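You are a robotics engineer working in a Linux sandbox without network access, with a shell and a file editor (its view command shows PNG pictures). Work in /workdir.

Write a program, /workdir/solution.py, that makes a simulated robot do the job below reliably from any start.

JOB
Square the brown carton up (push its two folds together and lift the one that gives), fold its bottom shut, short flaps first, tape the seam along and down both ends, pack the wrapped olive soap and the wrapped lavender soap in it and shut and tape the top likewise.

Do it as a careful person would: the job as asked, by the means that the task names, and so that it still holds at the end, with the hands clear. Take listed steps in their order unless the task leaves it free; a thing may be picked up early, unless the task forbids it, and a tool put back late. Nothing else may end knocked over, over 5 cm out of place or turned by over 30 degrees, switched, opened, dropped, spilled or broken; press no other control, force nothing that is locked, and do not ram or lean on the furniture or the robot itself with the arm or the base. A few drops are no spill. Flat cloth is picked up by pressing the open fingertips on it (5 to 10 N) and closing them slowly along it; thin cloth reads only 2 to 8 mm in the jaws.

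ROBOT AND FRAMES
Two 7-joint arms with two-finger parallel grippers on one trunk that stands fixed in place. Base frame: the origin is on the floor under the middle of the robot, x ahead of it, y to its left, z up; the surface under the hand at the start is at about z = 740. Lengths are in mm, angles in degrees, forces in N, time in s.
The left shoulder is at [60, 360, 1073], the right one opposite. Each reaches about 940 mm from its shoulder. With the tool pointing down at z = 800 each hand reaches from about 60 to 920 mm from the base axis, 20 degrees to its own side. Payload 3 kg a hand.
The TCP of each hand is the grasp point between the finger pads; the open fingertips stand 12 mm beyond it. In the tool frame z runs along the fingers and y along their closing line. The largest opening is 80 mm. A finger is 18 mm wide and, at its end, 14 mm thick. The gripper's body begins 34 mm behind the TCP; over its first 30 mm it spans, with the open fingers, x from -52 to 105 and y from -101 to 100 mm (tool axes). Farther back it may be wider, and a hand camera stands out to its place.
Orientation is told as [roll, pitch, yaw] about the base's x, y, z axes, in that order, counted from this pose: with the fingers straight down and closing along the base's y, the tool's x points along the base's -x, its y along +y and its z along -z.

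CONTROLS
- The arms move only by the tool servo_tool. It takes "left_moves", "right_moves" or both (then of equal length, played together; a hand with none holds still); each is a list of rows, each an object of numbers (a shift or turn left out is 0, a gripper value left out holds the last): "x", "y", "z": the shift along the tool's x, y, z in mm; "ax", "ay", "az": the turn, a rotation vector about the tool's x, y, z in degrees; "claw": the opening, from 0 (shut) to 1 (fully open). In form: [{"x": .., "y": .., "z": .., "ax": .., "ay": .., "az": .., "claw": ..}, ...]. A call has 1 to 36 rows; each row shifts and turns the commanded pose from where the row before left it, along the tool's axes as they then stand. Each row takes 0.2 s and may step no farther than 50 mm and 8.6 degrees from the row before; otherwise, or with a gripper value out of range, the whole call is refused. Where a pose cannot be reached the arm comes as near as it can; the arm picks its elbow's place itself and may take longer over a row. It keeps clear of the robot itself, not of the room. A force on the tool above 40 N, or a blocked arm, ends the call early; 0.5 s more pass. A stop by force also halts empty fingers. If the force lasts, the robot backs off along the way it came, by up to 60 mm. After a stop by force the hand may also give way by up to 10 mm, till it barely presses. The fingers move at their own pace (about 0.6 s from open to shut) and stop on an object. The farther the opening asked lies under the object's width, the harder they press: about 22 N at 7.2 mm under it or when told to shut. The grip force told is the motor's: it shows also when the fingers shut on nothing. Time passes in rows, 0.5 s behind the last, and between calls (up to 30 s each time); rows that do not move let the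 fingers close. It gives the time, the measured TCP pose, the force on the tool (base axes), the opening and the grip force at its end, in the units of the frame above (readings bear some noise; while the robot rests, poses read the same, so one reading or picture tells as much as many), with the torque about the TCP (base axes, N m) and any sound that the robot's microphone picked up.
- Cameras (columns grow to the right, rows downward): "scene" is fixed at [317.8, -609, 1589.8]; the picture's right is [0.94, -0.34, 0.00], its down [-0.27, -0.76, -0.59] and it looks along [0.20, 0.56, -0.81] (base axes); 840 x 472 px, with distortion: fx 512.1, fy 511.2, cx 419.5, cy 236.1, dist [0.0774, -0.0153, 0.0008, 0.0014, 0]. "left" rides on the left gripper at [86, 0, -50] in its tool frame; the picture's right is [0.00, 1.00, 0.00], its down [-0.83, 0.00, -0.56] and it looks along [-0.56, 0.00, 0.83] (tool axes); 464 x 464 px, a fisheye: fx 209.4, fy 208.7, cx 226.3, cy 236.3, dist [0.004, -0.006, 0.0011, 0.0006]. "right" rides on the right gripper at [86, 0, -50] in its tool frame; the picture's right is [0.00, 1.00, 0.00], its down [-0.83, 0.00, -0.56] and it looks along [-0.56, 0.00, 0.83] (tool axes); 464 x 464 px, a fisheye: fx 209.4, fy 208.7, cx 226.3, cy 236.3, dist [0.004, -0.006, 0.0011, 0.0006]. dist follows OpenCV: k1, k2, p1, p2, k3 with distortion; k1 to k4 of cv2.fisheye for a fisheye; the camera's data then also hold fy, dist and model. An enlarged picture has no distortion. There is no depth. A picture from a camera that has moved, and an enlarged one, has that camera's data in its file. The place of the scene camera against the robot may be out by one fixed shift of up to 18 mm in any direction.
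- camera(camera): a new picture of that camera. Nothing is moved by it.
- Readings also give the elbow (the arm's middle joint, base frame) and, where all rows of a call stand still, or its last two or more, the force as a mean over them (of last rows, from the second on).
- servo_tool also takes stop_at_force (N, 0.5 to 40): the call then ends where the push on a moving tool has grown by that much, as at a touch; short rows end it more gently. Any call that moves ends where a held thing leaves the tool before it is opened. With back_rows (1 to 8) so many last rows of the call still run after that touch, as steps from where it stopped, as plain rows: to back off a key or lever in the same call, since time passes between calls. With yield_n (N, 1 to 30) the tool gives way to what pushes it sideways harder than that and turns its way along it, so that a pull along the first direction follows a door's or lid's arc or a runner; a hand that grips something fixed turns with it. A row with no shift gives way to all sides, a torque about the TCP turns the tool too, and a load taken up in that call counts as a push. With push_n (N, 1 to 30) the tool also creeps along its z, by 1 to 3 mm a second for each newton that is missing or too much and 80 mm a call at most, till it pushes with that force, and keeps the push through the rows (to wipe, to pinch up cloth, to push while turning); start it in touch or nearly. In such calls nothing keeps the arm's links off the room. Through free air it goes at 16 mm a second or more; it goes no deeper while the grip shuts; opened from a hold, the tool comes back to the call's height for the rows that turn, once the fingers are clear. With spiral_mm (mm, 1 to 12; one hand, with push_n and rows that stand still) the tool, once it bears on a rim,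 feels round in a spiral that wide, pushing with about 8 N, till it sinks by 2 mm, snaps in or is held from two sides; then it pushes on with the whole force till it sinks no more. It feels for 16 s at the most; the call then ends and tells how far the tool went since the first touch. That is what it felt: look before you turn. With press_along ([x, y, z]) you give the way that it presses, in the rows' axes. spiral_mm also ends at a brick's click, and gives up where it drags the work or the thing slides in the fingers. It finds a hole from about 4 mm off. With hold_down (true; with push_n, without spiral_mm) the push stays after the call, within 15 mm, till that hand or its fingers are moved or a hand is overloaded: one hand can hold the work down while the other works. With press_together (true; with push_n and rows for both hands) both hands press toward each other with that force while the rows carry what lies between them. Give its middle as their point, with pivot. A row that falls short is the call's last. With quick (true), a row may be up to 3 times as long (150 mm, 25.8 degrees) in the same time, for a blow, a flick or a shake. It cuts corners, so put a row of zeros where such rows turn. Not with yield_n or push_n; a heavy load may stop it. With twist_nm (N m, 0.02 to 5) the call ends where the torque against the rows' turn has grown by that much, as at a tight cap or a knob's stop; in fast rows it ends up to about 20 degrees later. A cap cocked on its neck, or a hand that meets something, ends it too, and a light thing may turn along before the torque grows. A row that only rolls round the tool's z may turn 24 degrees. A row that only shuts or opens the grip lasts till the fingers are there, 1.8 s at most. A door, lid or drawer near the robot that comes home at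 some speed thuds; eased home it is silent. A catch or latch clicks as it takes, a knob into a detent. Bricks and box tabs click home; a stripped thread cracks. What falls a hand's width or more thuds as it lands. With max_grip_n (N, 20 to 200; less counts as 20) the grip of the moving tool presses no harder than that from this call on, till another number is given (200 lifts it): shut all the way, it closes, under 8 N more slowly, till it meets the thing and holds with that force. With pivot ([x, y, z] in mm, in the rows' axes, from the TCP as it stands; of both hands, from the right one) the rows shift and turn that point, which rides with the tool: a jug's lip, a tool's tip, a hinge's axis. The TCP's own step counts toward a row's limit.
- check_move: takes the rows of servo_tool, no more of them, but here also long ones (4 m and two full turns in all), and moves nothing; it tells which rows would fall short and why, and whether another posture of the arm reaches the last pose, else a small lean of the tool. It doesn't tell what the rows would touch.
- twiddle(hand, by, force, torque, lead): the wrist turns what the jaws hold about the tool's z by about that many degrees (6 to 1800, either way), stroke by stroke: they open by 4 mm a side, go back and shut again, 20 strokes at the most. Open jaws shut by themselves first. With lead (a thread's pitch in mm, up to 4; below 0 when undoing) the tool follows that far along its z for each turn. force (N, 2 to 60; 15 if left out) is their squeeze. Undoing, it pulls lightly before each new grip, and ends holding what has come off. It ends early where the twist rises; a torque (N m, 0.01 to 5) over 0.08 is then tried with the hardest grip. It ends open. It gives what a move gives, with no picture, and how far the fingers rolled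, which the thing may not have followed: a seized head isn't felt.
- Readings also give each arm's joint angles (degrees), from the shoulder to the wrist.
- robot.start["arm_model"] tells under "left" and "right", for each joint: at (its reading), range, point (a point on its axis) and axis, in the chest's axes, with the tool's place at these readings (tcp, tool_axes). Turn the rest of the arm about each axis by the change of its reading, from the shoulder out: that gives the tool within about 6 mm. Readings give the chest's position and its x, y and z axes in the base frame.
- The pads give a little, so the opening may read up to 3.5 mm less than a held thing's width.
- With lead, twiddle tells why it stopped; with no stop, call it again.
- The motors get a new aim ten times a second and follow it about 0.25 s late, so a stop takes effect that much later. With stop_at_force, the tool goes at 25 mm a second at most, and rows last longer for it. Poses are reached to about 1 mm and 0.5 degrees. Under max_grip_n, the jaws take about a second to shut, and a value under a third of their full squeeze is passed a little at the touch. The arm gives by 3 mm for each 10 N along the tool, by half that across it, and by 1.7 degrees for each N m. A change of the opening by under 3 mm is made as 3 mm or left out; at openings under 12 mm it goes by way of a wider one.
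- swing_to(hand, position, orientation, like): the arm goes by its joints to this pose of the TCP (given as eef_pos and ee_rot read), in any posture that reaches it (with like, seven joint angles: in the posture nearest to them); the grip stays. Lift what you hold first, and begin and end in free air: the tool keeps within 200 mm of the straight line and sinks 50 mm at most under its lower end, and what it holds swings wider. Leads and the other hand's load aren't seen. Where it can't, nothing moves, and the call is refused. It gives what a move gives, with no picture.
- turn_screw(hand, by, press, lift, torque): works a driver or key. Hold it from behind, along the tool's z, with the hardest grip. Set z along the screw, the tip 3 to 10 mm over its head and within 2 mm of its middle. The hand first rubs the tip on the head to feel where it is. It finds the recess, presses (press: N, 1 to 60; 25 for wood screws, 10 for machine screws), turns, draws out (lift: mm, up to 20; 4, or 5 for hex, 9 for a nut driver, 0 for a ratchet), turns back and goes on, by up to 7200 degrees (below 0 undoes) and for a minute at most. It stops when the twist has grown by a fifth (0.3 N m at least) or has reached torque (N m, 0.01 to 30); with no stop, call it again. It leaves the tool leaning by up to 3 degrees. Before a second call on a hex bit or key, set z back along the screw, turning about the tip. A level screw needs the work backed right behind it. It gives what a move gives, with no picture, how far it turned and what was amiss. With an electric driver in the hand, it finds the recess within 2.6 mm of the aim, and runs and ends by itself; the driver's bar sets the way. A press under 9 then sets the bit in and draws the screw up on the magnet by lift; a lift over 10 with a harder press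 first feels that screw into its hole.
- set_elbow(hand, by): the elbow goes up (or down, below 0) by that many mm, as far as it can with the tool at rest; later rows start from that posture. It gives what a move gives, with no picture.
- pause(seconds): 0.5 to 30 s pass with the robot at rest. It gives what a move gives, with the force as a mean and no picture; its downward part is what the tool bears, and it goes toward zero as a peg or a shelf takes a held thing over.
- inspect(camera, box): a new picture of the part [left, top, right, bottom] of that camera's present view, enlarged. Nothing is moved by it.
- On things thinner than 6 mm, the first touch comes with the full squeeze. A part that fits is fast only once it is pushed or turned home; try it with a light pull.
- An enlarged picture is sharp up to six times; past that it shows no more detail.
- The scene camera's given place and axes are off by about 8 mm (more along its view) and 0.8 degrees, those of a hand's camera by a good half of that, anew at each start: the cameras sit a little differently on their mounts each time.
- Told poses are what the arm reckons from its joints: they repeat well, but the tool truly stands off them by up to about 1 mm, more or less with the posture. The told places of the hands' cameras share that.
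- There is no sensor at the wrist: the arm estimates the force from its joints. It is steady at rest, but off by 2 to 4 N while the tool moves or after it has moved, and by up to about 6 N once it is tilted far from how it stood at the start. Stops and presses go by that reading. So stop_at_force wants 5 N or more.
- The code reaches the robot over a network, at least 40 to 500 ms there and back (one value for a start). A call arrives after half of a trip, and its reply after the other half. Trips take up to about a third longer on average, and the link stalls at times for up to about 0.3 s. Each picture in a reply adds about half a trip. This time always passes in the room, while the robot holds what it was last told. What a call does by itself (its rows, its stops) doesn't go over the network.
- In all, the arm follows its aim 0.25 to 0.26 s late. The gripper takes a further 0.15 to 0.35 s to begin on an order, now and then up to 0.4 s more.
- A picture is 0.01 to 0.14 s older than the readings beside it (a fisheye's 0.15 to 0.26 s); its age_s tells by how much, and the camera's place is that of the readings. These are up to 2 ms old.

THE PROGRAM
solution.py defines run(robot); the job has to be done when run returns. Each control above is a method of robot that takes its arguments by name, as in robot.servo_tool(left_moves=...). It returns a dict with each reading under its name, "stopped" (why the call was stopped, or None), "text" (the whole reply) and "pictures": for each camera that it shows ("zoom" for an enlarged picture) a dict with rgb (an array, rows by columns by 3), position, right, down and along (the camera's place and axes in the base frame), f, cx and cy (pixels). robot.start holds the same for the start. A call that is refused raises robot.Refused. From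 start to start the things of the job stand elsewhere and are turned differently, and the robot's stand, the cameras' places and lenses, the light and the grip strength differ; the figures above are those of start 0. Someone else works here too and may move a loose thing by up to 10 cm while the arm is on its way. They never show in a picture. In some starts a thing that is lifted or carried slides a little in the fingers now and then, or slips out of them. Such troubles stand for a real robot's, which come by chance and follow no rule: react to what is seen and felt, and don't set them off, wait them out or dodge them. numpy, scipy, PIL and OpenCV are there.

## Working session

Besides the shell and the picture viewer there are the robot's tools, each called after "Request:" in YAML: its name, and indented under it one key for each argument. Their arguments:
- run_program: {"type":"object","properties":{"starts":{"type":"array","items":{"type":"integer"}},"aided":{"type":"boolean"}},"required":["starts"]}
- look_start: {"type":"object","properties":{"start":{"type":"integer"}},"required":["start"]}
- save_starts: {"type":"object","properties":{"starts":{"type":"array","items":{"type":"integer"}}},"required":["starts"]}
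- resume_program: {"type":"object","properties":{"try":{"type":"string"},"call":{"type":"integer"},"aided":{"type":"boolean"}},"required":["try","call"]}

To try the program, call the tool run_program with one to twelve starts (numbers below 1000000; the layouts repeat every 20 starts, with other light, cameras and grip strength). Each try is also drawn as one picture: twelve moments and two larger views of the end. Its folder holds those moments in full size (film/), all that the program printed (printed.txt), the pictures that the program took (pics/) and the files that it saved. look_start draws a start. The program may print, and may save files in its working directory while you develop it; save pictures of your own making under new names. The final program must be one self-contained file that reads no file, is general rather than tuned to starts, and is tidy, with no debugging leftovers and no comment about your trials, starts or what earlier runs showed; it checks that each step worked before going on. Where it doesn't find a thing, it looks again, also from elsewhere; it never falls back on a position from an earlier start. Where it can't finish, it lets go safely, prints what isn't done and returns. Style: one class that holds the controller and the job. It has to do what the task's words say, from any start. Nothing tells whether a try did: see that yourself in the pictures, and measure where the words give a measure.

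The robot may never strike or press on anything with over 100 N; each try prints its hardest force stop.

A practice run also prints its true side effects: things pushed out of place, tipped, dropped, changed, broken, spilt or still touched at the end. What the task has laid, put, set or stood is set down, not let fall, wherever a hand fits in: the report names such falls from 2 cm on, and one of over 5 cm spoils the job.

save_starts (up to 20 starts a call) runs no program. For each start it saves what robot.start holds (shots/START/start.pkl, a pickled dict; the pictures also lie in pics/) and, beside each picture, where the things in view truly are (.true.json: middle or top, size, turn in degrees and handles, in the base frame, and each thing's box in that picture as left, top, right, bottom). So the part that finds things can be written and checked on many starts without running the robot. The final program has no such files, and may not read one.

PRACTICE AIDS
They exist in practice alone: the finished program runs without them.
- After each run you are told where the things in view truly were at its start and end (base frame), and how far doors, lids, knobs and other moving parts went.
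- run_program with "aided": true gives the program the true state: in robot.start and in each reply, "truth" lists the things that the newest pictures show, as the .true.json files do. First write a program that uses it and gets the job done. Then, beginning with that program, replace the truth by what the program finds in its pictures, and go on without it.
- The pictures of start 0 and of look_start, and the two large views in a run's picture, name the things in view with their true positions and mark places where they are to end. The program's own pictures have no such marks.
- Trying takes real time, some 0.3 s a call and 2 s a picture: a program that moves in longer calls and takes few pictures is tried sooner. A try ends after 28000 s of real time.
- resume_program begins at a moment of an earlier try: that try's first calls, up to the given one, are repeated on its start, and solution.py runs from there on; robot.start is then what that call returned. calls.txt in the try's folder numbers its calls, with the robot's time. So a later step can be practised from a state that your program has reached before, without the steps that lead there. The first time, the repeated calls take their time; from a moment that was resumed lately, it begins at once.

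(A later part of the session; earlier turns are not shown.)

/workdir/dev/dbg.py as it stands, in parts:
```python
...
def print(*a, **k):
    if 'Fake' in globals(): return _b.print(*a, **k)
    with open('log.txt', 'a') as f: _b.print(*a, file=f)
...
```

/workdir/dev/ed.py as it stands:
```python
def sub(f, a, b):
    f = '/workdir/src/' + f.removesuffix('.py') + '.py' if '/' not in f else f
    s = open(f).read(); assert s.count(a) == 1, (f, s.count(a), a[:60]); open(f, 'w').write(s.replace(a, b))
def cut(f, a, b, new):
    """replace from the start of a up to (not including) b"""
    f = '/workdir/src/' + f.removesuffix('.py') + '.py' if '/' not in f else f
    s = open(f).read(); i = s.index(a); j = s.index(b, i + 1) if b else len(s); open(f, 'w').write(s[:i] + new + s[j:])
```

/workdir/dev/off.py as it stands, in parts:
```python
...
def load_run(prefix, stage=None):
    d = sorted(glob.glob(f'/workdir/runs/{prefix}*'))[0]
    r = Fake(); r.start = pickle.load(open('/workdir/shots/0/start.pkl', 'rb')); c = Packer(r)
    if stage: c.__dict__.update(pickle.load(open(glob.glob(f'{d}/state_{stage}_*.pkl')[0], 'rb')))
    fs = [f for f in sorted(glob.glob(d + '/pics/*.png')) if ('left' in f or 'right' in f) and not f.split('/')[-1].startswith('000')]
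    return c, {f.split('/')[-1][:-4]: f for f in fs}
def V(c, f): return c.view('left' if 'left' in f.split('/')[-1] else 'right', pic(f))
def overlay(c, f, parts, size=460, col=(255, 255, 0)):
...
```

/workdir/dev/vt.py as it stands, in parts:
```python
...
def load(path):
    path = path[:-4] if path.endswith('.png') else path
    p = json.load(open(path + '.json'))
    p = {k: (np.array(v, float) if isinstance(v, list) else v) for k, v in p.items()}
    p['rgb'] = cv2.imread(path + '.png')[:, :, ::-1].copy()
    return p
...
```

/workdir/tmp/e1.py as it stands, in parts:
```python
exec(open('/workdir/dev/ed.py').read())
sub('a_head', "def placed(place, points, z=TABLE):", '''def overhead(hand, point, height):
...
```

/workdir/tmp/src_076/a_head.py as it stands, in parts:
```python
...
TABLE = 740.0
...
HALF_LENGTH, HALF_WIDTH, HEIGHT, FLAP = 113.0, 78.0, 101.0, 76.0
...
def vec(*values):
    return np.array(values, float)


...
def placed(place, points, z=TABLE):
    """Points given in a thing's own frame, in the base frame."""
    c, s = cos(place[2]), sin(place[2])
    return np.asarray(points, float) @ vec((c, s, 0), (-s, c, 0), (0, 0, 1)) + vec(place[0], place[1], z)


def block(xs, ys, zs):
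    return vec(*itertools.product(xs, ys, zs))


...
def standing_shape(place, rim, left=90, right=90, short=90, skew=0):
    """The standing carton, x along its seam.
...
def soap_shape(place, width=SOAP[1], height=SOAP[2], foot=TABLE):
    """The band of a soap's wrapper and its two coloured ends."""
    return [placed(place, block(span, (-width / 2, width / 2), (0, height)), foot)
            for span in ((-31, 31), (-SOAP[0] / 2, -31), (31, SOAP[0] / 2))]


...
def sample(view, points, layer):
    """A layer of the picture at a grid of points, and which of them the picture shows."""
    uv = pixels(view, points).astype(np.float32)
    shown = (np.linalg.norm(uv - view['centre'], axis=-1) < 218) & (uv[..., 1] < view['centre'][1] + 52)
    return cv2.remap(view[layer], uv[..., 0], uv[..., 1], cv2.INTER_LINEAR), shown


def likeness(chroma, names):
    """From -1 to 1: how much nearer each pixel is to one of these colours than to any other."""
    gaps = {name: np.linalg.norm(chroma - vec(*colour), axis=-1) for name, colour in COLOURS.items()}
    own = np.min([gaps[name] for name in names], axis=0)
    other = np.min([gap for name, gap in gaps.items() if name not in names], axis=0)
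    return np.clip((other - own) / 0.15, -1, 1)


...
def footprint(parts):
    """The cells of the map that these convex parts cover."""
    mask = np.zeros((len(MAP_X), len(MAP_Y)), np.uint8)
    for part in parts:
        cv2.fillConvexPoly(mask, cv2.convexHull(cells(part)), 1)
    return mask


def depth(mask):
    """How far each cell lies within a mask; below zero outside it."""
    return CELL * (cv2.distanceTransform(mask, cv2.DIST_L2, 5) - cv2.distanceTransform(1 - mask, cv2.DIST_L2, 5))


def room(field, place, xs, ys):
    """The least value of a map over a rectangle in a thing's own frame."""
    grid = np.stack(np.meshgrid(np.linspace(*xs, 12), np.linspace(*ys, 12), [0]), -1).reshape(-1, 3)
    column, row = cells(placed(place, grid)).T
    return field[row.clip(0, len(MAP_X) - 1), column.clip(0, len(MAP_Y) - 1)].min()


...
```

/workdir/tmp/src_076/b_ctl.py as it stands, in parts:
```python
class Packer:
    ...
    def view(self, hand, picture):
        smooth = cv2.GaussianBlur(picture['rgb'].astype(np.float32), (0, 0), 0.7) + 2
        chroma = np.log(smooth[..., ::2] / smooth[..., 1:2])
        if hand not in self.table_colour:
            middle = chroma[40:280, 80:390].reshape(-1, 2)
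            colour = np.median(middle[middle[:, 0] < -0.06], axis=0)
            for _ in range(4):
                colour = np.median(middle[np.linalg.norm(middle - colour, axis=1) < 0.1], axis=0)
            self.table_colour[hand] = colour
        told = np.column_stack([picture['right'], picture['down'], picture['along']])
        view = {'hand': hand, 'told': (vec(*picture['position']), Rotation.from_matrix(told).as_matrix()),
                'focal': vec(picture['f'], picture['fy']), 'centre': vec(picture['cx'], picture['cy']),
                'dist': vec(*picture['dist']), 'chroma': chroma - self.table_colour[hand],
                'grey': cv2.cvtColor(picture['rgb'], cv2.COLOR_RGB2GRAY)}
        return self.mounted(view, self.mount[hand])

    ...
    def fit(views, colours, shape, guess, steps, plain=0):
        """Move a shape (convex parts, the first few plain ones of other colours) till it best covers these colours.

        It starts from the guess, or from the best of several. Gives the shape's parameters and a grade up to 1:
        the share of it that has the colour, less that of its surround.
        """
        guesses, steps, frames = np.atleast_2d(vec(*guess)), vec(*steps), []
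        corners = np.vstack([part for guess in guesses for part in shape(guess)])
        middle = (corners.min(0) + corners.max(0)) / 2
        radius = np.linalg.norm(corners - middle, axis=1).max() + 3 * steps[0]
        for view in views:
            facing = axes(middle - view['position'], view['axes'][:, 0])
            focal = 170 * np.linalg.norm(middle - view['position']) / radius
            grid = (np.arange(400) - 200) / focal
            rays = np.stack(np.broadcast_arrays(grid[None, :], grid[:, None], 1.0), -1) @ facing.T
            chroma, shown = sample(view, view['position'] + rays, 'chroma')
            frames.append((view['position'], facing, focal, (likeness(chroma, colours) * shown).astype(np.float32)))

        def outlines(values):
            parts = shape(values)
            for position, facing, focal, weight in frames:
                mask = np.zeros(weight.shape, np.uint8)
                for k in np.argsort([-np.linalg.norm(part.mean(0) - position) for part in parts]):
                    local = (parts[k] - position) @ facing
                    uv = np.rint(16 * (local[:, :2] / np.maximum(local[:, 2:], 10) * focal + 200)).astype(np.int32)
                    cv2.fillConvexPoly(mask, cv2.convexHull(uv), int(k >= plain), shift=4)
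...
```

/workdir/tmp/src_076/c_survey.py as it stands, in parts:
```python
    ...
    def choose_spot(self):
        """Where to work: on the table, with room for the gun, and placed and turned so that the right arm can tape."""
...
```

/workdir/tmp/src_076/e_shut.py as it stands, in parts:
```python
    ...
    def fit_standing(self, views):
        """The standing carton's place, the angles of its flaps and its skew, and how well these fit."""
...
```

```bash
cd /workdir; cat dev/off.py; ls runs/076_start111/pics | tail -90 | tr '\n' ' '; sed -n '/^256/,/^295/p' runs/076_start111/calls.txt | cut -c1-150 | head -50; awk '$1>=255 && $1<=290' runs/076_start111/q.txt | cut -c1-80
```

```text
import sys, pickle, json, time, glob
exec(''.join(open(f).read() for f in sorted(glob.glob('/workdir/src/*.py'))) + open('/workdir/dev/dbg.py').read())
class Fake: pass
def pic(f):
    p = json.load(open(f[:-4] + '.json')); p['rgb'] = cv2.imread(f)[:, :, ::-1].copy(); return p
def load_run(prefix, stage=None):
    d = sorted(glob.glob(f'/workdir/runs/{prefix}*'))[0]
    r = Fake(); r.start = pickle.load(open('/workdir/shots/0/start.pkl', 'rb')); c = Packer(r)
    if stage: c.__dict__.update(pickle.load(open(glob.glob(f'{d}/state_{stage}_*.pkl')[0], 'rb')))
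    fs = [f for f in sorted(glob.glob(d + '/pics/*.png')) if ('left' in f or 'right' in f) and not f.split('/')[-1].startswith('000')]
    return c, {f.split('/')[-1][:-4]: f for f in fs}
def V(c, f): return c.view('left' if 'left' in f.split('/')[-1] else 'right', pic(f))
def overlay(c, f, parts, size=460, col=(255, 255, 0)):
    v = V(c, f); P = np.vstack(parts); m = (P.min(0) + P.max(0)) / 2; r = np.linalg.norm(P - m, axis=1).max() * 1.15
    R = axes(m - v['position'], v['axes'][:, 0]); fo = size / 2 * np.linalg.norm(m - v['position']) / r
    g = (np.arange(size) - size / 2) / fo; rays = np.stack(np.broadcast_arrays(g[None, :], g[:, None], 1.0), -1) @ R.T
    v['bgr'] = cv2.imread(f); im, shown = sample(v, v['position'] + rays, 'bgr'); im = im.copy(); im[~shown] //= 2
    for p in parts:
        l = (p - v['position']) @ R; uv = l[:, :2] / l[:, 2:] * fo + size / 2
        cv2.polylines(im, [cv2.convexHull(np.rint(uv * 16).astype(np.int32))], True, col, 1, cv2.LINE_AA, 4)
    return im
168_left.json 168_left.png 176_left.json 176_left.png 177_right.json 177_right.png 180_left.json 180_left.png 189_right.json 189_right.png 195_right.json 195_right.png 200_right.json 200_right.png 230_right.json 230_right.png 235_left.json 235_left.png 236_right.json 236_right.png 239_left.json 239_left.png 242_left.json 242_left.png 243_right.json 243_right.png 257_left.json 257_left.png 258_right.json 258_right.png 261_left.json 261_left.png 270_left.json 270_left.png 271_right.json 271_right.png 274_left.json 274_left.png 277_left.json 277_left.png 292_left.json 292_left.png 296_left.json 296_left.png 297_right.json 297_right.png 300_left.json 300_left.png 304_left.json 304_left.png 317_left.json 317_left.png 332_left.json 332_left.png 337_left.json 337_left.png 338_right.json 338_right.png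 341_left.json 341_left.png 349_left.json 349_left.png 350_right.json 350_right.png 354_left.json 354_left.png 362_left.json 362_left.png 363_right.json 363_right.png 366_left.json 366_left.png 375_left.json 375_left.png 376_right.json 376_right.png 379_left.json 379_left.png 388_left.json 388_left.png 389_right.json 389_right.png 392_left.json 392_left.png 400_left.json 400_left.png 401_right.json 401_right.png 404_left.json 404_left.png 256 560.2 s camera
257 563.6 s swing_to
258 564.9 s pause
259 565.3 s camera
260 569.2 s swing_to
261 571.2 s servo_tool
262 573.5 s servo_tool
263 575.3 s servo_tool
264 577.0 s servo_tool
265 579.0 s servo_tool
266 580.5 s servo_tool
267 582.1 s servo_tool
268 583.9 s servo_tool
269 586.0 s servo_tool
270 587.8 s swing_to
271 589.1 s pause
272 589.4 s camera
273 593.3 s swing_to
274 595.3 s servo_tool
275 597.7 s servo_tool
276 599.6 s servo_tool
277 601.2 s servo_tool
278 603.8 s servo_tool
279 606.0 s swing_to
280 608.0 s servo_tool
281 612.2 s servo_tool
282 614.0 s servo_tool
283 617.3 s servo_tool
284 619.1 s swing_to
285 620.4 s pause
286 620.7 s camera
287 623.4 s swing_to
288 624.9 s swing_to
289 626.2 s pause
290 626.6 s camera
291 627.1 s camera
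292 630.0 s servo_tool
293 631.4 s pause
294 631.7 s camera
295 637.5 s servo_tool
257 swing 563.6 l [756, 290, 961] [16, 42, -13, 71, 0, 80, -34] 64 r [603, -251,
260 swing 569.2 l [756, 290, 973] [6, 32, 0, 88, 0, 61, -34] 64 r [603, -250, 10
261 servo 571.2 l [757, 290, 803] [6, 47, 0, 89, 0, 44, -34] 70 r [603, -251, 10
262 servo 573.5 l [756, 290, 772] [5, 50, 0, 88, -1, 41, -34] 70 r [603, -251, 1
263 servo 575.3 l [756, 290, 773] [5, 50, 0, 88, -1, 41, -34] 52 r [603, -251, 1
264 servo 577.0 l [756, 290, 823] [5, 44, 1, 90, -1, 45, -34] 52 r [603, -251, 1
265 servo 579.0 l [679, 349, 823] [8, 33, -7, 111, 7, 36, -4] 52 r [603, -251, 1
266 servo 580.5 l [680, 350, 785] [7, 38, -6, 110, 8, 32, -4] 52 r [603, -251, 1
267 servo 582.1 l [680, 351, 773] [7, 39, -6, 110, 8, 31, -4] 52 r [603, -251, 1
268 servo 583.9 l [680, 351, 773] [7, 39, -6, 110, 8, 31, -4] 70 r [603, -251, 1
269 servo 586.0 l [680, 351, 883] [8, 26, -8, 112, 5, 42, -2] 70 r [603, -251, 1
270 swing 587.8 l [680, 350, 960] [3, 27, -2, 94, 1, 73, 0] 70 r [603, -251, 109
273 swing 593.3 l [656, 352, 973] [2, 33, -2, 83, 1, 94, -1] 70 r [603, -251, 10
274 servo 595.3 l [656, 352, 803] [2, 47, -2, 86, 1, 77, 0] 70 r [603, -251, 109
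275 servo 597.7 l [656, 351, 773] [2, 50, -2, 86, 2, 74, -1] 70 r [603, -251, 10
276 servo 599.6 l [656, 351, 773] [2, 50, -2, 86, 2, 74, -1] 52 r [603, -251, 10
277 servo 601.2 l [657, 351, 823] [2, 45, -2, 86, 1, 79, 0] 52 r [603, -251, 109
278 servo 603.8 l [657, 366, 986] [1, 33, -2, 82, 1, 96, -2] 52 r [603, -251, 10
279 swing 606.0 l [601, 132, 986] [16, 22, 16, 101, -30, 79, -41] 52 r [603, -25
280 servo 608.0 l [601, 133, 877] [17, 32, 14, 104, -34, 68, -36] 52 r [603, -25
281 servo 612.2 l [601, 133, 817] [18, 38, 13, 103, -36, 64, -33] 52 r [603, -25
282 servo 614.0 l [601, 133, 817] [18, 38, 13, 103, -36, 64, -33] 64 r [603, -25
283 servo 617.3 l [602, 134, 986] [17, 22, 15, 101, -30, 79, -42] 64 r [603, -25
284 swing 619.1 l [604, 109, 960] [37, 20, -10, 107, -10, 61, -52] 64 r [603, -2
287 swing 623.4 l [603, 269, 1063] [1, 1, 4, 120, 17, 59, -94] 64 r [603, -251, 
288 swing 624.9 l [604, 269, 1063] [1, 1, 4, 120, 17, 60, -93] 64 r [603, -49, 1
```

```bash
cd /workdir; python3 - <<'E'
import json,glob
for f in sorted(glob.glob('runs/076_start111/pics/*.json')):
    n=f.split('/')[-1]
    if 225<int(n[:3])<320:
        j=json.load(open(f)); print(n,[round(x) for x in j['position']], j.get('clock'))
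E
grep camera runs/076_start111/calls.txt | awk '$1>215 && $1<300' | tr '\n' ' '
```

```text
230_right.json [692, -487, 1030] None
235_left.json [584, 377, 1164] None
236_right.json [583, -136, 1163] None
239_left.json [583, 172, 1218] None
242_left.json [790, 352, 1130] None
243_right.json [378, -113, 1128] None
257_left.json [601, 366, 1090] None
258_right.json [600, -147, 1088] None
261_left.json [601, 164, 1144] None
270_left.json [605, 365, 1090] None
271_right.json [603, -146, 1088] None
274_left.json [604, 161, 1145] None
277_left.json [534, 451, 1031] None
292_left.json [598, 180, 1032] None
296_left.json [604, 366, 1090] None
297_right.json [603, -146, 1088] None
300_left.json [604, 161, 1144] None
304_left.json [704, 336, 1032] None
317_left.json [611, 350, 1032] None
216 482.9 s camera 219 487.6 s camera 227 507.5 s camera 228 508.0 s camera 231 511.9 s camera 234 517.0 s camera 248 549.7 s camera 252 555.5 s camera 253 556.0 s camera 256 560.2 s camera 259 565.3 s camera 272 589.4 s camera 286 620.7 s camera 290 626.6 s camera 291 627.1 s camera 294 631.7 s camera 
```

```bash
cd /workdir; python3 - <<'E'
exec(open('dev/off.py').read())
c,P=load_run('076_start111',6)
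ims=[]
for n in ('304_left','317_left','332_left'):
    ims.append(overlay(c,P[n],standing_shape((603.4,108.9,4.8),842,-40,-40,0)+soap_shape((680,350,0)),size=560))
cv2.imwrite('tmp/a.jpg',np.hstack(ims))
E
```

```text
(no output)
```

View /workdir/tmp/a.jpg

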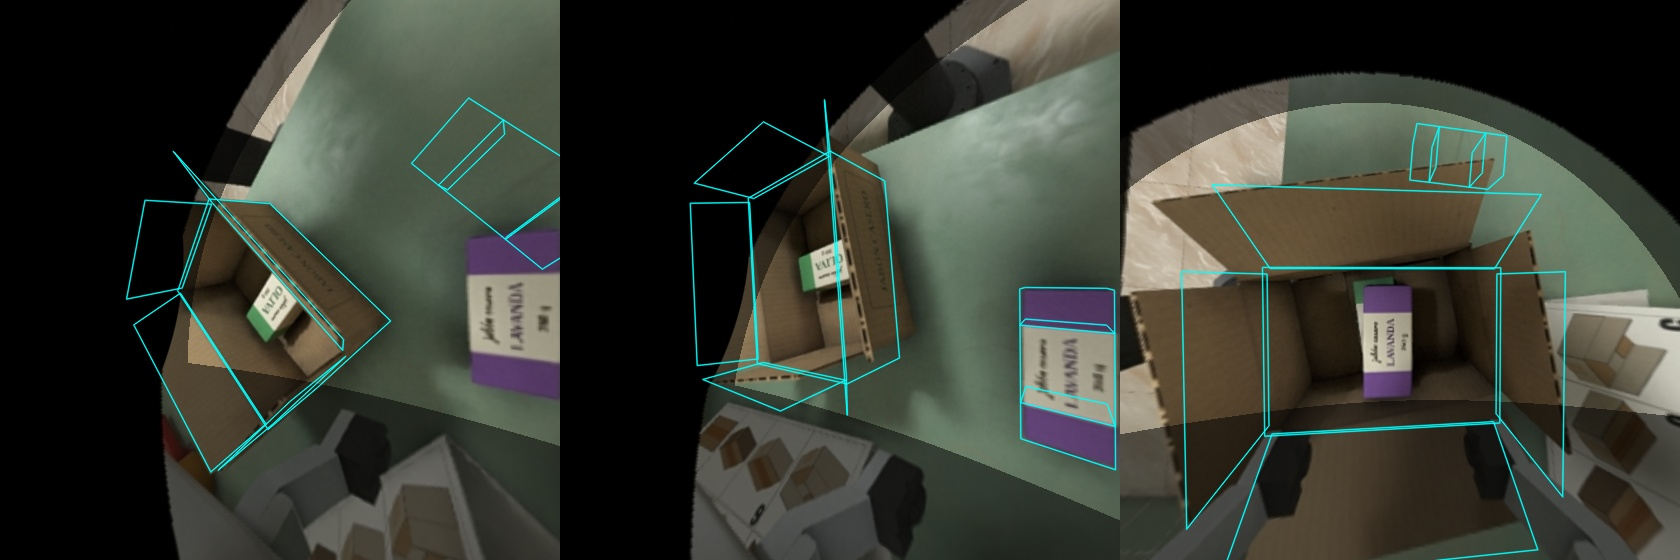

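```bash
cd /workdir; sh dev/p.sh 076_start110 500 | sed -n '/== 5/,/== 6/p'; grep -h -E 'stroked|creased' runs/076_start*/log.txt | sed -E 's/ +/ /g' | awk '{$1="";print}' | head -30; cat src/f_tape.py | sed -n 1,60p
```

```text
== 5 taping the bottom call 314
[318|640s] pinched -0.4 9.9 FL [-1 10 3] FR [ -0 -10 1]
[320|653s] down FL [-2 13 7] FR [-1 -8 6]
[330] standing [568.8 110.8 6.9 0.4 0.5 0 -2.6] 0.94 
== 6 turning the carton over call 330
 stroked FL [-0. 0. 7.] FR [2. 1. 4.]
 creased FL [-4. 0. 1.] FR [5. 1. 0.]
 stroked FL [-1. 1. 5.] FR [2. 0. 3.]
 creased FL [-4. 0. -0.] FR [ 5. 2. -2.]
 stroked FL [-4. -1. 4.] FR [-0. -2. 3.]
 creased FL [-6. -2. 1.] FR [ 5. -1. -1.]
 stroked FL [-3. -0. 7.] FR [ 2. -2. 4.]
 creased FL [-7. 0. 2.] FR [ 6. 1. -2.]
 stroked FL [-2. -0. 4.] FR [2. 1. 4.]
 creased FL [-7. -2. -1.] FR [4. 1. 1.]
 stroked FL [-3. 2. 3.] FR [1. 2. 4.]
 creased FL [-7. 1. -1.] FR [ 4. -0. -2.]
 stroked FL [-1. 4. 4.] FR [ 1. -1. 4.]
 creased FL [-4. 2. -2.] FR [ 6. 3. -1.]
 stroked FL [1. 2. 5.] FR [ 1. -2. 4.]
 creased FL [-3. -0. -2.] FR [ 6. 0. -2.]
 stroked FL [-2. -1. 5.] FR [0. 0. 4.]
 creased FL [-4. -0. 1.] FR [ 4. 0. -1.]
 stroked FL [-1. 0. 4.] FR [1. 3. 3.]
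 creased FL [-5. -1. -1.] FR [ 4. 1. -1.]
 stroked FL [-1. -0. 3.] FR [ 2. -1. 5.]
 creased FL [-4. 0. -1.] FR [ 4. -1. -0.]
 stroked FL [-1. -2. 5.] FR [1. 2. 2.]
 creased FL [-5. -3. -1.] FR [ 5. 1. -1.]
 stroked FL [-0. 0. 4.] FR [ 0. -1. 5.]
 creased FL [-7. -1. -3.] FR [ 4. -0. -1.]
 stroked FL [-2. -2. 6.] FR [-1. 0. 4.]
 creased FL [-7. -1. -4.] FR [ 3. 1. -1.]
 stroked FL [-2. -2. 5.] FR [3. 2. 5.]
 creased FL [-5. -2. 0.] FR [2. 2. 1.]

    # ---- handling the tape gun ----

    def gun_grip(self, place, height=0):
        return placed(place, GUN_GRIP) + Z * height, down(place[2]) @ rot(Y, -GUN_LEAN)

    def see_gun(self):
        self.gun = self.search('right', self.find_gun, self.gun, ahead=70, retrieve=self.retrieve_gun)
        print('gun', self.gun, dbg_true('red tape gun'))  #D

    def from_carton(self, point):
        """The level way to this point from the nearest part of the standing carton."""
        local = rot(Z, -self.carton[2]) @ (point - self.at(0, 0, 0))
        half = vec(HALF_LENGTH, HALF_WIDTH, np.inf)
        return rot(Z, self.carton[2]) @ (local - local.clip(-half, half))

    def hand_for(self, point):
        """The hand that gets at this point of the table, with the carton standing between the two."""
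        on_the_right = (point - self.at(0, 0, 0)) @ rot(Z, self.carton[2]) @ Y < 0
        in_reach = np.linalg.norm(point[:2] - SHOULDERS['right']) < 840
        return 'right' if on_the_right and in_reach or point[1] < -150 else 'left'

    def retrieve_gun(self):
        """Find a gun that has fallen, and help it toward lying ready to be taken; gives its place then."""
        self.see_standing()
        views = self.overview(3)
        near = self.spot_gun(views)
        if near is None:
            return None
        for hand in HANDS:
            self.park(hand)
        hand = self.hand_for(near)
        for turn in (60, 0, -60):
            self.hover(hand, vec(*near[:2], heading(near[:2] - SHOULDERS[hand]) + turn), -80, height=330, tilt=0)
            views += self.look(hand)
        self.park(hand)
        place = self.find_fallen_gun([view for view in views if view['hand'] == hand], near)
        print('fallen', hand, place, TRUTH.get('red tape gun', {}).get('centre'))  #D
        if place is None:
            return None
        origin, turn = gun_pose(place, *place[3:])
        place, end = vec(*origin[:2], heading(turn[:, 0])), origin + turn @ (-132, -17, 29)
        if end[2] < TABLE + 120 and min(np.linalg.norm(self.from_carton(point)) for point in (origin, end)) < 100:
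            return self.drag_gun_clear(origin, turn)
        if turn[2, 2] > 0.93 and -100 < place[2] < 110 and self.hand_for(origin + 40 * Y) == 'right':
            return place
        return self.lay_gun_flat(origin, turn) if self.hand_for(end) == 'right' else self.lift_gun_over(origin, turn)

    def drag_gun_clear(self, origin, turn):
        """Press a fingertip on the roll of a gun that lies by the carton, and slide it to where a hand has room."""
        def merit(shift):
            place = vec(*(origin + shift)[:2], heading(turn[:, 0]))
            gap = min(np.linalg.norm(self.from_carton(origin + shift + along * turn[:, 0])) for along in (-150, 0, 150))
            lack = min(room(self.ground, place, (-60, 100), (-40, 40)),
                       room(self.fixtures, place, (-153, 153), (-62, 62)), 20)
            reach = np.linalg.norm(top[:2] + shift[:2] - SHOULDERS[hand])
            return min(gap, 130) + 3 * lack - max(reach - 760, 0) - 0.1 * shift[1]

        top = vec(*(origin + turn @ (30, 0, 26))[:2], np.vstack(gun_parts()[1:3]).dot(turn[2]).max() + origin[2])
        hand = self.hand_for(top)
```

```bash
cd /workdir; cat > tmp/pk.py <<'E'
exec(open('dev/off.py').read())
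import os
seen=set()
for d in sorted(glob.glob('runs/07[16]_start*')+glob.glob('runs/06[56]_start*'),reverse=True):
    s=int(d.split('start')[1])%20
    if s in seen or not glob.glob(d+'/state_2_*'): continue
    seen.add(s)
    c,P=load_run(d.split('/')[1],2)
    c.spot=c.choose_spot()
    out=[]
    for n,p in c.soaps.items():
        up=depth(1-footprint([placed(c.spot,block((-115,115),(-80,80),[0]))]))
        sp=depth(1-footprint([placed(c.spot,block((-115,115),(-127,127),[0]))]))
        f=lambda m:min(room(m,p,(-32,32),(-101,101)),room(m,p,(-105,0),(-35,35)))
        out.append(f"{p[:3].round()} up {f(up):.0f} spread {f(sp):.0f}")
    print(s,d.split('/')[1],c.spot,*out,sep=' | ')
E
python3 tmp/pk.py 2>&1 | sed -E 's/ +/ /g'
```

```text
19 | 076_start99 | [470. 180. 12.] | [423. 511. 0.] up 149 spread 99 | [560. 442. -0.] up 60 spread 12
15 | 076_start95 | [520. 130. 9.5] | [623. 381. 0.] up 56 spread 8 | [727. 281. 1.] up 21 spread 8
7 | 076_start87 | [560. 110. 7.] | [411. 309. -90.] up 94 spread 45 | [665. 360. 1.] up 56 spread 8
14 | 076_start114 | [460. 200. 12.] | [544. 448. -0.] up 44 spread -6 | [678. 448. -0.] up 97 spread 69
13 | 076_start113 | [560. 110. 7.] | [664. 362. -0.] up 60 spread 12 | [666. 462. 1.] up 160 spread 112
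12 | 076_start112 | [560. 110. 7.] | [665. 358. -0.] up 56 spread 8 | [771. 239. -0.] up 6 spread 4
11 | 076_start111 | [600. 110. 7.] | [603. 451. 0.] up 156 spread 107 | [756. 290. -40.] up -4 spread -26
10 | 076_start110 | [570. 110. 7.] | [682. 361. -0.] up 56 spread 8 | [773. 241. -0.] up 4 spread -8
3 | 076_start103 | [570. 110. 7.] | [680. 361. 0.] up 56 spread 8 | [667. 460. -0.] up 156 spread 108
2 | 076_start102 | [560. 110. 7.] | [667. 362. 0.] up 60 spread 12 | [773. 243. -0.] up 6 spread 4
1 | 076_start101 | [570. 110. 7.] | [663. 459. 0.] up 156 spread 108 | [677. 360. -0.] up 56 spread 8
0 | 076_start100 | [560. 110. 7.] | [426. 311. -90.] up 92 spread 44 | [664. 359. -0.] up 56 spread 8
18 | 071_start98 | [560. 110. 7.] | [425. 310. -90.] up 92 spread 44 | [680. 359. 0.] up 56 spread 8
17 | 071_start97 | [560. 110. 7.] | [501. 440. -0.] up 152 spread 103 | [664. 360. -0.] up 56 spread 8
16 | 071_start96 | [560. 110. 7.] | [500. 440. 0.] up 152 spread 103 | [680. 359. 0.] up 56 spread 8
9 | 071_start89 | [550. 110. 7.6] | [408. 441. 0.] up 160 spread 112 | [649. 360. -0.] up 52 spread 8
8 | 071_start88 | [560. 110. 7.] | [412. 311. -90.] up 94 spread 45 | [669. 361. 0.] up 60 spread 12
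6 | 071_start86 | [570. 110. 7.] | [544. 451. 0.] up 160 spread 110 | [681. 361. 0.] up 56 spread 8
5 | 071_start85 | [560. 110. 7.] | [484. 438. -0.] up 153 spread 104 | [681. 359. 0.] up 56 spread 8
4 | 071_start84 | [560. 110. 7.] | [424. 310. -90.] up 92 spread 44 | [666. 362. 0.] up 60 spread 12
```

```bash
cd /workdir; grep -n "def watch" -A14 src/*.py; cat > tmp/ix.py <<'E'
def cam_pics(run):
    """call number -> picture file"""
    d=f'/workdir/runs/{run}'
    calls=[int(l.split()[0]) for l in open(d+'/calls.txt') if l.strip().endswith('camera') and l[0].isdigit()]
    fs=[f for f in sorted(glob.glob(d+'/pics/*.png'),key=lambda f:int(f.split('/')[-1].split('_')[0])) if not f.split('/')[-1].startswith('000')]
    assert len(calls)==len(fs),(len(calls),len(fs))
    return dict(zip(calls,fs))
E
cat >> dev/off.py < tmp/ix.py
python3 - <<'E'
exec(open('dev/off.py').read())
c,_=load_run('076_start110',6); P=cam_pics('076_start110')
rows=[]
for last in (342,351,363):
    ks=[k for k in P if k<=last][-3:]
    views=[V(c,P[k]) for k in ks]
    print(ks,c.fit_standing(views))
    sh=standing_shape((568.8,111.1,5),c.rim,-42,-42,0,-2)
    r=[overlay(c,P[k],sh,size=330) for k in ks]
    if last==342:
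        l=[]
        for k,v in zip(ks,views):
            im=((likeness(v['chroma'],['card','roll'])+1)*127).astype(np.uint8); l.append(cv2.resize(cv2.cvtColor(im,cv2.COLOR_GRAY2BGR),(330,330)))
        rows.append(np.hstack(r)); rows.append(np.hstack(l))
    elif last==363: rows.append(np.hstack(r))
cv2.imwrite('tmp/a.jpg',np.vstack(rows))
E
```

```text
src/d_square.py:68:    def watch(self, middle, height):
src/d_square.py-69-        """Views of the carton from above its left and its right side."""
src/d_square.py-70-        for hand, side in HANDS.items():
src/d_square.py-71-            self.swing(hand, (vec(middle[0], middle[1] + side * 160, height + 220), leaning(hand, 15)))
src/d_square.py-72-        return self.look(*HANDS)
src/d_square.py-73-
src/d_square.py-74-    def see_tube(self):
src/d_square.py-75-        """Find the lying carton anew: its place and the angle of its end walls."""
src/d_square.py-76-        for _ in range(3):
src/d_square.py-77-            views = self.watch(self.tube, TABLE + 150)
src/d_square.py-78-            fits = [self.fit(views, ['card'], tube_shape, (*self.tube[:3], angle), (15, 15, 4, 10))
src/d_square.py-79-                    for angle in (85, 45, 8)]
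src/d_square.py-80-            found, grade = max(fits, key=lambda f: f[1])
src/d_square.py-81-            print('tube', found, round(grade, 2), dbg_true('brown carton'), TRUTH.get('brown carton right wall', {}).get('now'))  #D
src/d_square.py-82-            if grade > 0.7:
[338, 339, 342] (array([569. , 110.1,   5.1, -41.3,  43.5,   0. ,  -2.1]), np.float64(0.8722175798091363))
[347, 348, 351] (array([569. , 110.1,   4.9, -41.3,  -2.1,   0. ,  -2.2]), np.float64(0.8870902446663469))
[359, 360, 363] (array([568.8, 111.4,   5. , -42.8, -41.9,   0. ,  -2. ]), np.float64(0.9238334305093617))
```

View /workdir/tmp/a.jpg

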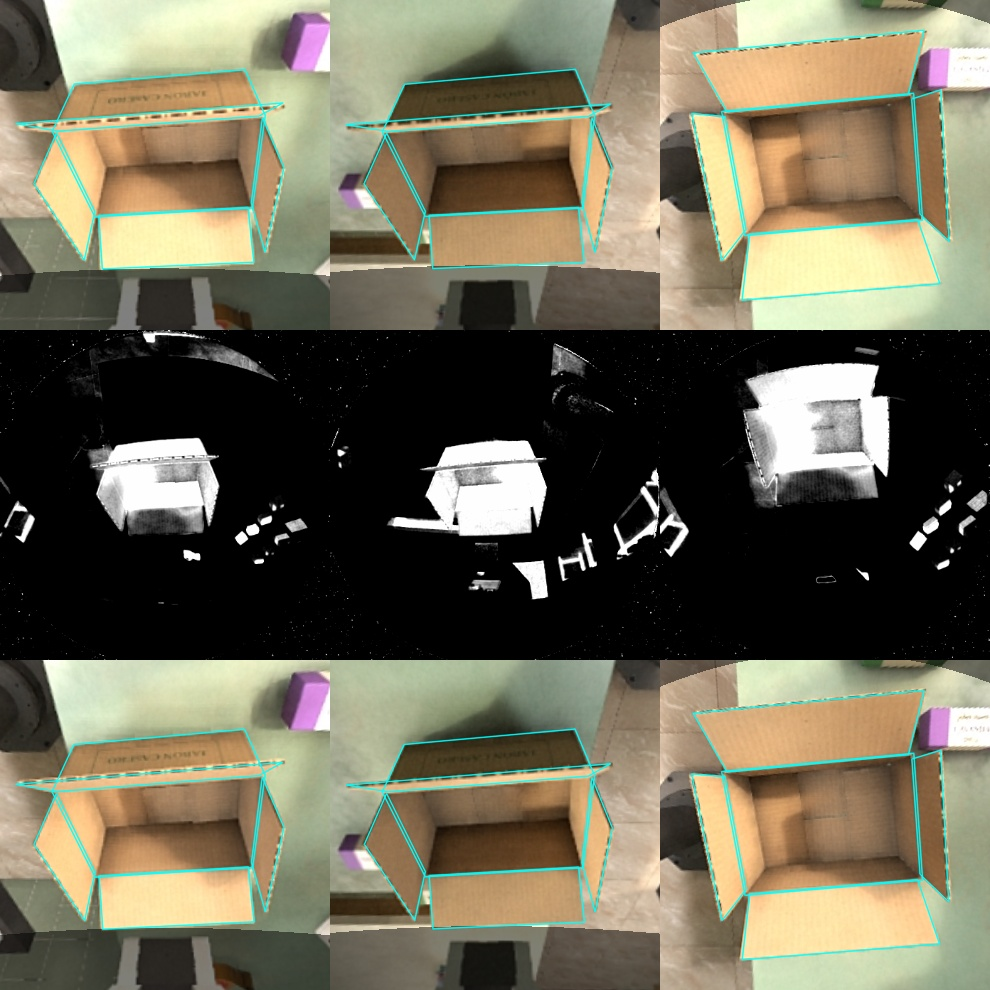

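```bash
cd /workdir; nproc; python3 - <<'E'
exec(open('dev/off.py').read())
c,_=load_run('076_start110',6); P=cam_pics('076_start110')
v=V(c,P[342]); im=cv2.imread(P[342])[:,:,::-1]
for y in (240,250,260):
  for x in (190,230,280): print(y,x,im[y,x],v['chroma'][y,x].round(2).tolist())
print(c.table_colour)
for d in sorted(glob.glob('runs/076_start*')+glob.glob('runs/071_start*')+glob.glob('runs/066_start*')):
    fs=sorted(glob.glob(d+'/pics/*_[lr]*.png'))[::3]
    fr=[]
    for f in fs:
        im=cv2.imread(f)[:288]
        fr.append([((im[...,2]>250)&(im[...,1]<245)).mean(),(im[...,1]>250).mean()])
    print(d[5:], (np.max(fr,0)*100).round(1), end='; ')
E
```

```text
2
240 190 [253 245 180] [0.09000000357627869, -0.12999999523162842]
240 230 [255 255 195] [0.07999999821186066, -0.10000000149011612]
240 280 [224 241 201] [-0.0, -0.009999999776482582]
250 190 [230 249 208] [-0.009999999776482582, 0.0]
250 230 [232 248 206] [-0.009999999776482582, -0.009999999776482582]
250 280 [221 236 193] [-0.009999999776482582, -0.029999999329447746]
260 190 [231 251 207] [-0.019999999552965164, -0.009999999776482582]
260 230 [224 243 200] [-0.019999999552965164, -0.019999999552965164]
260 280 [199 209 170] [0.009999999776482582, -0.029999999329447746]
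{'left': array([-0.1, -0.2], dtype=float32), 'right': array([-0.1, -0.2], dtype=float32)}
066_start52 [1.3 0.8]; 066_start53 [ 5.2 14.9]; 066_start54 [0.2 2. ]; 066_start55 [0.1 4.4]; 066_start56 [3.8 8. ]; 066_start57 [0.  2.5]; 066_start58 [0.4 0.9]; 066_start59 [0.4 0.8]; 066_start66 [5.2 5.1]; 066_start71 [ 0.3 11.7]; 066_start80 [0.5 0.3]; 066_start83 [0.  0.5]; 071_start84 [ 6.9 12.3]; 071_start85 [0.1 0.2]; 071_start86 [0.4 0.2]; 071_start87 [8.1 9.5]; 071_start88 [1.1 3.3]; 071_start89 [0.4 0.9]; 071_start94 [1.6 0.5]; 071_start95 [1.3 1.6]; 071_start96 [3.9 5.1]; 071_start97 [0.5 3.1]; 071_start98 [0.2 0.2]; 071_start99 [0.1 2.3]; 076_start100 [4.  0.6]; 076_start101 [0.1 0.2]; 076_start102 [0.  0.8]; 076_start103 [0.2 0.2]; 076_start110 [ 7.4 24.1]; 076_start111 [0.7 6.9]; 076_start112 [0.1 0.3]; 076_start113 [0.  0.7]; 076_start114 [0.7 0.6]; 076_start87 [10.6  6.1]; 076_start95 [2.4 5.5]; 076_start99 [0.1 3.5]; 
```

```bash
cd /workdir; python3 - <<'E'
exec(open('/workdir/dev/ed.py').read())
f='src/b_ctl.py'
sub(f,"""                'grey': cv2.cvtColor(picture['rgb'], cv2.COLOR_RGB2GRAY)}""","""                'grey': cv2.cvtColor(picture['rgb'], cv2.COLOR_RGB2GRAY),
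                'glare': (smooth[..., 0] > 250).astype(np.float32)}""")
sub(f,"""            chroma, shown = sample(view, view['position'] + rays, 'chroma')
            frames.append((view['position'], facing, focal, (likeness(chroma, colours) * shown).astype(np.float32)))
""","""            (chroma, shown), (glare, _) = (sample(view, view['position'] + rays, key) for key in ('chroma', 'glare'))
            weight = np.maximum(likeness(chroma, colours), glare - 1) * shown
            frames.append((view['position'], facing, focal, weight.astype(np.float32)))
""")
sub(f,"""        the share of it that has the colour, less that of its surround.
""","""        the share of it that has the colour, less that of its surround. Overexposed pixels never count against it.
""")
E
cat > tmp/refit.py <<'E'
exec(open('dev/off.py').read())
import re
for run in sys.argv[1:]:
    P=cam_pics(run); stage=0
    L=open(f'runs/{run}/log.txt').read().split('\n')
    for ln in L:
        m=re.match(r'== (\d+)',ln)
        if m: stage=int(m[1])
        m=re.match(r'\[(\d+)\] standing \[(.*)\] ([\d.]+)',ln)
        if not m: continue
        k=int(m[1]); old=vec(*m[2].split())
        c,_=load_run(run,1); c.rim=TABLE+HEIGHT+2 if stage>=6 or (stage==5 and old[3]<20 and old[5]<45) else TABLE+FLAP+HEIGHT
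        c.carton=old[:3]+(5,-4,2)
        ks=[j for j in P if j<=k][-3:]
        new,g=c.fit_standing([V(c,P[j]) for j in ks])
        print(run,stage,k,old,m[3],'->',new-old,round(g,2),'***' if np.abs(new-old)[3:6].max()>8 else '',flush=True)
E
(timeout 550 python3 tmp/refit.py 076_start110 > tmp/r1.txt &  timeout 550 python3 tmp/refit.py 076_start87 076_start111 > tmp/r2.txt; wait); cat tmp/r1.txt tmp/r2.txt | sed -E 's/ +/ /g; s/076_start//' | cut -c1-130
```

```text
110 3 100 [553.3 82.9 -87.3 -0.8 -0.4 0. 0.5] 0.9 -> [-0.4 0.1 -0. -0.2 0.3 0. 0.1] 0.9 
110 3 114 [549. 111.5 7.1 0.6 -1.1 0. 17.1] 0.91 -> [ 0.1 0.2 -0.3 0.1 0.1 0. -0.3] 0.9 
110 3 126 [550. 113.2 10. -39.7 -40.3 0. 0.5] 0.89 -> [-0. 0.2 0.1 0.3 -0.3 0. 0.2] 0.89 
110 3 138 [549.1 113.9 10.9 -39. -40.2 90. 1.6] 0.92 -> [ 0.1 -0.3 0.1 -0.4 0.1 0. 0.1] 0.93 
110 3 149 [545.3 114.1 10.4 42.3 44. 90. 1.1] 0.9 -> [ 0.1 -0.1 -0.1 0.3 0.3 0. 0.2] 0.9 
110 4 196 [545. 121.4 14. 52.7 52.8 90. 3.3] 0.89 -> [-0.2 0. 0.1 2.1 0.2 0. -0.7] 0.89 
110 4 243 [543.5 130.5 18.9 54.2 52.9 90. 2.8] 0.9 -> [ 0.1 0.1 -0. -1.7 -0.7 0. 0. ] 0.89 
110 4 255 [569.6 110.4 7. 54.5 53.6 90. 2.2] 0.88 -> [ 0.1 0.1 -0. -1.2 -0.2 0. 0.7] 0.88 
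110 4 310 [571.5 109.2 8.1 66.5 71.7 90. 2.7] 0.88 -> [-0.2 -0. 0.1 -0.5 2. 0. 0.3] 0.88 
110 5 330 [568.8 110.8 6.9 0.4 0.5 0. -2.6] 0.94 -> [-0.1 0.2 0. 0.1 0.1 0. 0.2] 0.94 
110 6 342 [569. 110.1 5.1 -41.3 43.5 0. -2.1] 0.87 -> [ -0.3 0.9 -0.3 0.8 -79.2 0. -0. ] 0.92 ***
110 6 351 [569. 110.5 4.9 -41. -1.9 0. -2.3] 0.89 -> [ -0.3 0.3 -0.2 0.4 -33.6 0. 0.1] 0.92 ***
110 6 363 [568.8 111.1 5. -42.9 -41.7 0. -2. ] 0.92 -> [-0. -0.1 0.1 -0.1 0. 0. -0. ] 0.93 
110 6 388 [569. 110.7 5. -43.1 -41.4 0. -2. ] 0.86 -> [-0.1 0.2 -0. 0.4 -0.3 0. 0. ] 0.87 
110 6 426 [559.7 120.9 11.1 -42.6 -41.6 0. -2.1] 0.81 -> [-0.2 -0.1 -0. -0.2 0.3 0. 0.1] 0.85 
110 7 438 [556.8 120.2 10.8 -42.3 -41.3 90. -1.7] 0.83 -> [ 0.3 -0.2 0.1 -0.3 0.4 0. 0.2] 0.85 
110 7 450 [554.5 118. 11. -43.6 89.3 90. -1.4] 0.68 -> [ -0.5 0.2 -0.1 0.4 -124.3 0. 0.1] 0.82 ***
110 7 463 [564. 72. 12. -7.9 -12.5 90. -1.3] 0.87 -> [-0.1 0.7 0.2 0.6 -0.5 0. 0.2] 0.87 
110 7 472 [563.9 72.5 12. -7.5 -13. 90. -1. ] 0.88 -> [ 0.1 -0.4 0.2 -0.5 0.3 0. 0.1] 0.89 
110 7 484 [569.6 111.4 6.9 -7. -13.5 90. -1.2] 0.88 -> [ 0.1 -0.1 -0.1 -0.2 0.2 0. -0.1] 0.89 
110 7 496 [569.1 110.8 6.8 -39.2 -35.5 90. -0.7] 0.84 -> [ 0.2 -0.1 0.1 -0.2 0.5 0. 0.1] 0.84 
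110 7 508 [567.7 109.8 7. -39.8 -35.5 90. -0.5] 0.84 -> [-0. 0.1 -0. 0.1 -0. 0. -0. ] 0.85 
110 7 520 [565.7 109.8 6.7 -39.5 -35.5 90. -0.5] 0.83 -> [-0. -0. 0.1 -0. 0.3 0. 0.1] 0.85 
87 3 100 [553.4 82.4 -88.3 -0.1 -0.1 0. 0.5] 0.94 -> [ 0.2 0.2 -0. -0.1 -0. 0. 0.1] 0.94 
87 3 114 [541.2 109.7 7.2 0.4 -0.4 0. 15.6] 0.9 -> [-0. -0.4 -0.2 -0.4 0.2 0. -0.2] 0.9 
87 3 126 [541.4 108.4 10. -40.4 -38.2 0. 1.1] 0.9 -> [ 0. -0.1 -0.1 -0. 0.4 0. -0.1] 0.9 
87 3 138 [540. 108.2 11.3 -40.6 -37.2 90. 1.4] 0.95 -> [-0. 0.3 -0. 0.1 -0. 0. -0.1] 0.95 
87 3 149 [542.9 105.6 11.8 44. 45.4 90. 3.8] 0.91 -> [ 0. -0.4 0.2 -0.4 0.2 0. -0.1] 0.91 
87 4 202 [546.8 102.2 14.3 74.6 78.1 90. 3.3] 0.94 -> [-0.4 0.1 -0. 2. -0.5 0. -0.1] 0.93 
87 5 222 [563. 110.5 7.4 0.4 1. 0. -2.2] 0.96 -> [ 0. 0.2 0.1 0.2 -0.1 0. -0. ] 0.96 
87 6 234 [562.5 110.1 5.8 -40.4 -38.5 0. -1.7] 0.97 -> [ 0.1 0.4 -0. 0.3 -0.2 0. 0. ] 0.97 
87 6 266 [562.6 110.1 5.7 -40.5 -38.7 0. -1.8] 0.97 -> [ 0.2 -0. -0.1 -0.1 0.1 0. -0.1] 0.97 
87 6 310 [562.4 110.2 5.8 -40.2 -38.9 0. -1.7] 0.91 -> [-0.1 0.1 -0.1 -0.1 0.2 0. -0.1] 0.92 
87 6 335 [562.6 110.2 5.8 -40.2 -38.8 0. -1.8] 0.88 -> [ 0. 0.2 -0.1 0.5 0. 0. -0. ] 0.9 
87 7 347 [563.2 110.1 5.5 -40.1 -38.7 90. -1.7] 0.87 -> [ 0.2 -0.1 0. -0.2 0.2 0. 0. ] 0.88 
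87 7 358 [562.5 109.6 6.2 44.8 46.1 90. -1.8] 0.94 -> [-0. -0.3 0.1 -0.3 0.1 0. 0.2] 0.94 
87 8 410 [564.8 109.4 5.7 74.4 78.4 90. -2.3] 0.96 -> [-0.2 0.1 0.2 -1.5 -0.6 0. 0.8] 0.96 
111 3 98 [592.6 85.6 -88.4 0.5 -1. 0. 1.1] 0.91 -> [ 0.1 0. -0.1 0. -0. 0. -0.1] 0.91 
111 3 112 [582.7 109.1 7.1 0. 0.5 0. 15. ] 0.92 -> [ 0.2 -0.1 -0. -0.1 -0.1 0. 0.2] 0.92 
111 3 124 [583.8 109.5 9.3 -40. -39.7 0. 0.3] 0.88 -> [-0. -0.3 -0. -0.5 4.5 0. 0.2] 0.88 
111 3 136 [583.4 109. 10.3 -40.8 -34.9 90. 1.7] 0.93 -> [-0.2 -0.2 0. -0.1 0.3 0. 0. ] 0.93 
111 3 147 [582.7 120.5 10.6 45.4 43.6 90. 3. ] 0.94 -> [-0.2 0.1 -0.4 -0.1 -0. 0. -0.3] 0.94 
111 4 199 [583.2 119.5 10.8 75. 73.7 90. 3. ] 0.95 -> [-0.2 0.3 -0.4 0.6 0.1 0. -0.4] 0.95 
111 5 219 [603.9 109.3 6.9 0.3 2.4 0. -2.1] 0.95 -> [-0.2 0.5 -0. 0.2 -0.6 0. -0.3] 0.95 
111 6 231 [603.3 109. 4.7 -39.8 -39. 0. -2.1] 0.96 -> [ 0.1 0. 0.1 -0.1 -0.1 0. 0. ] 0.96 
111 6 256 [603.4 108.9 4.8 -39.9 -39.4 0. -2.1] 0.91 -> [ 0. -0.2 0.1 0.1 0.1 0. 0.1] 0.91 
111 6 294 [592.1 116.8 13.8 -39. -38.2 0. -2.2] 0.87 -> [ 0. -0.2 0.2 0.1 -0.3 0. 0.3] 0.88 
111 7 306 [588.6 115.5 13.7 -39. -38.2 90. -2.1] 0.86 -> [ 0.2 -0.1 0.2 -0. 0.2 0. 0.1] 0.86 
111 7 318 [587.2 114.4 13.8 -39.9 -36.7 90. -1.9] 0.86 -> [-0.6 0.7 -0.3 1. -1.7 0. -0.3] 0.86 
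111 7 330 [585.3 114.7 13.7 -39.1 -38. 90. -2. ] 0.86 -> [ 0.5 0.3 0. 0.2 -0.6 0. -0.2] 0.86 
111 7 342 [583.7 113.7 13.7 -39.5 -38. 90. -2.2] 0.86 -> [-0.3 0. 0.1 0. 0.5 0. 0.2] 0.86 
111 7 354 [582.8 113.8 14. -38.5 -38.9 90. -1.9] 0.86 -> [-0.1 -0.6 -0.5 -0.8 1.6 0. -0.3] 0.86 
```

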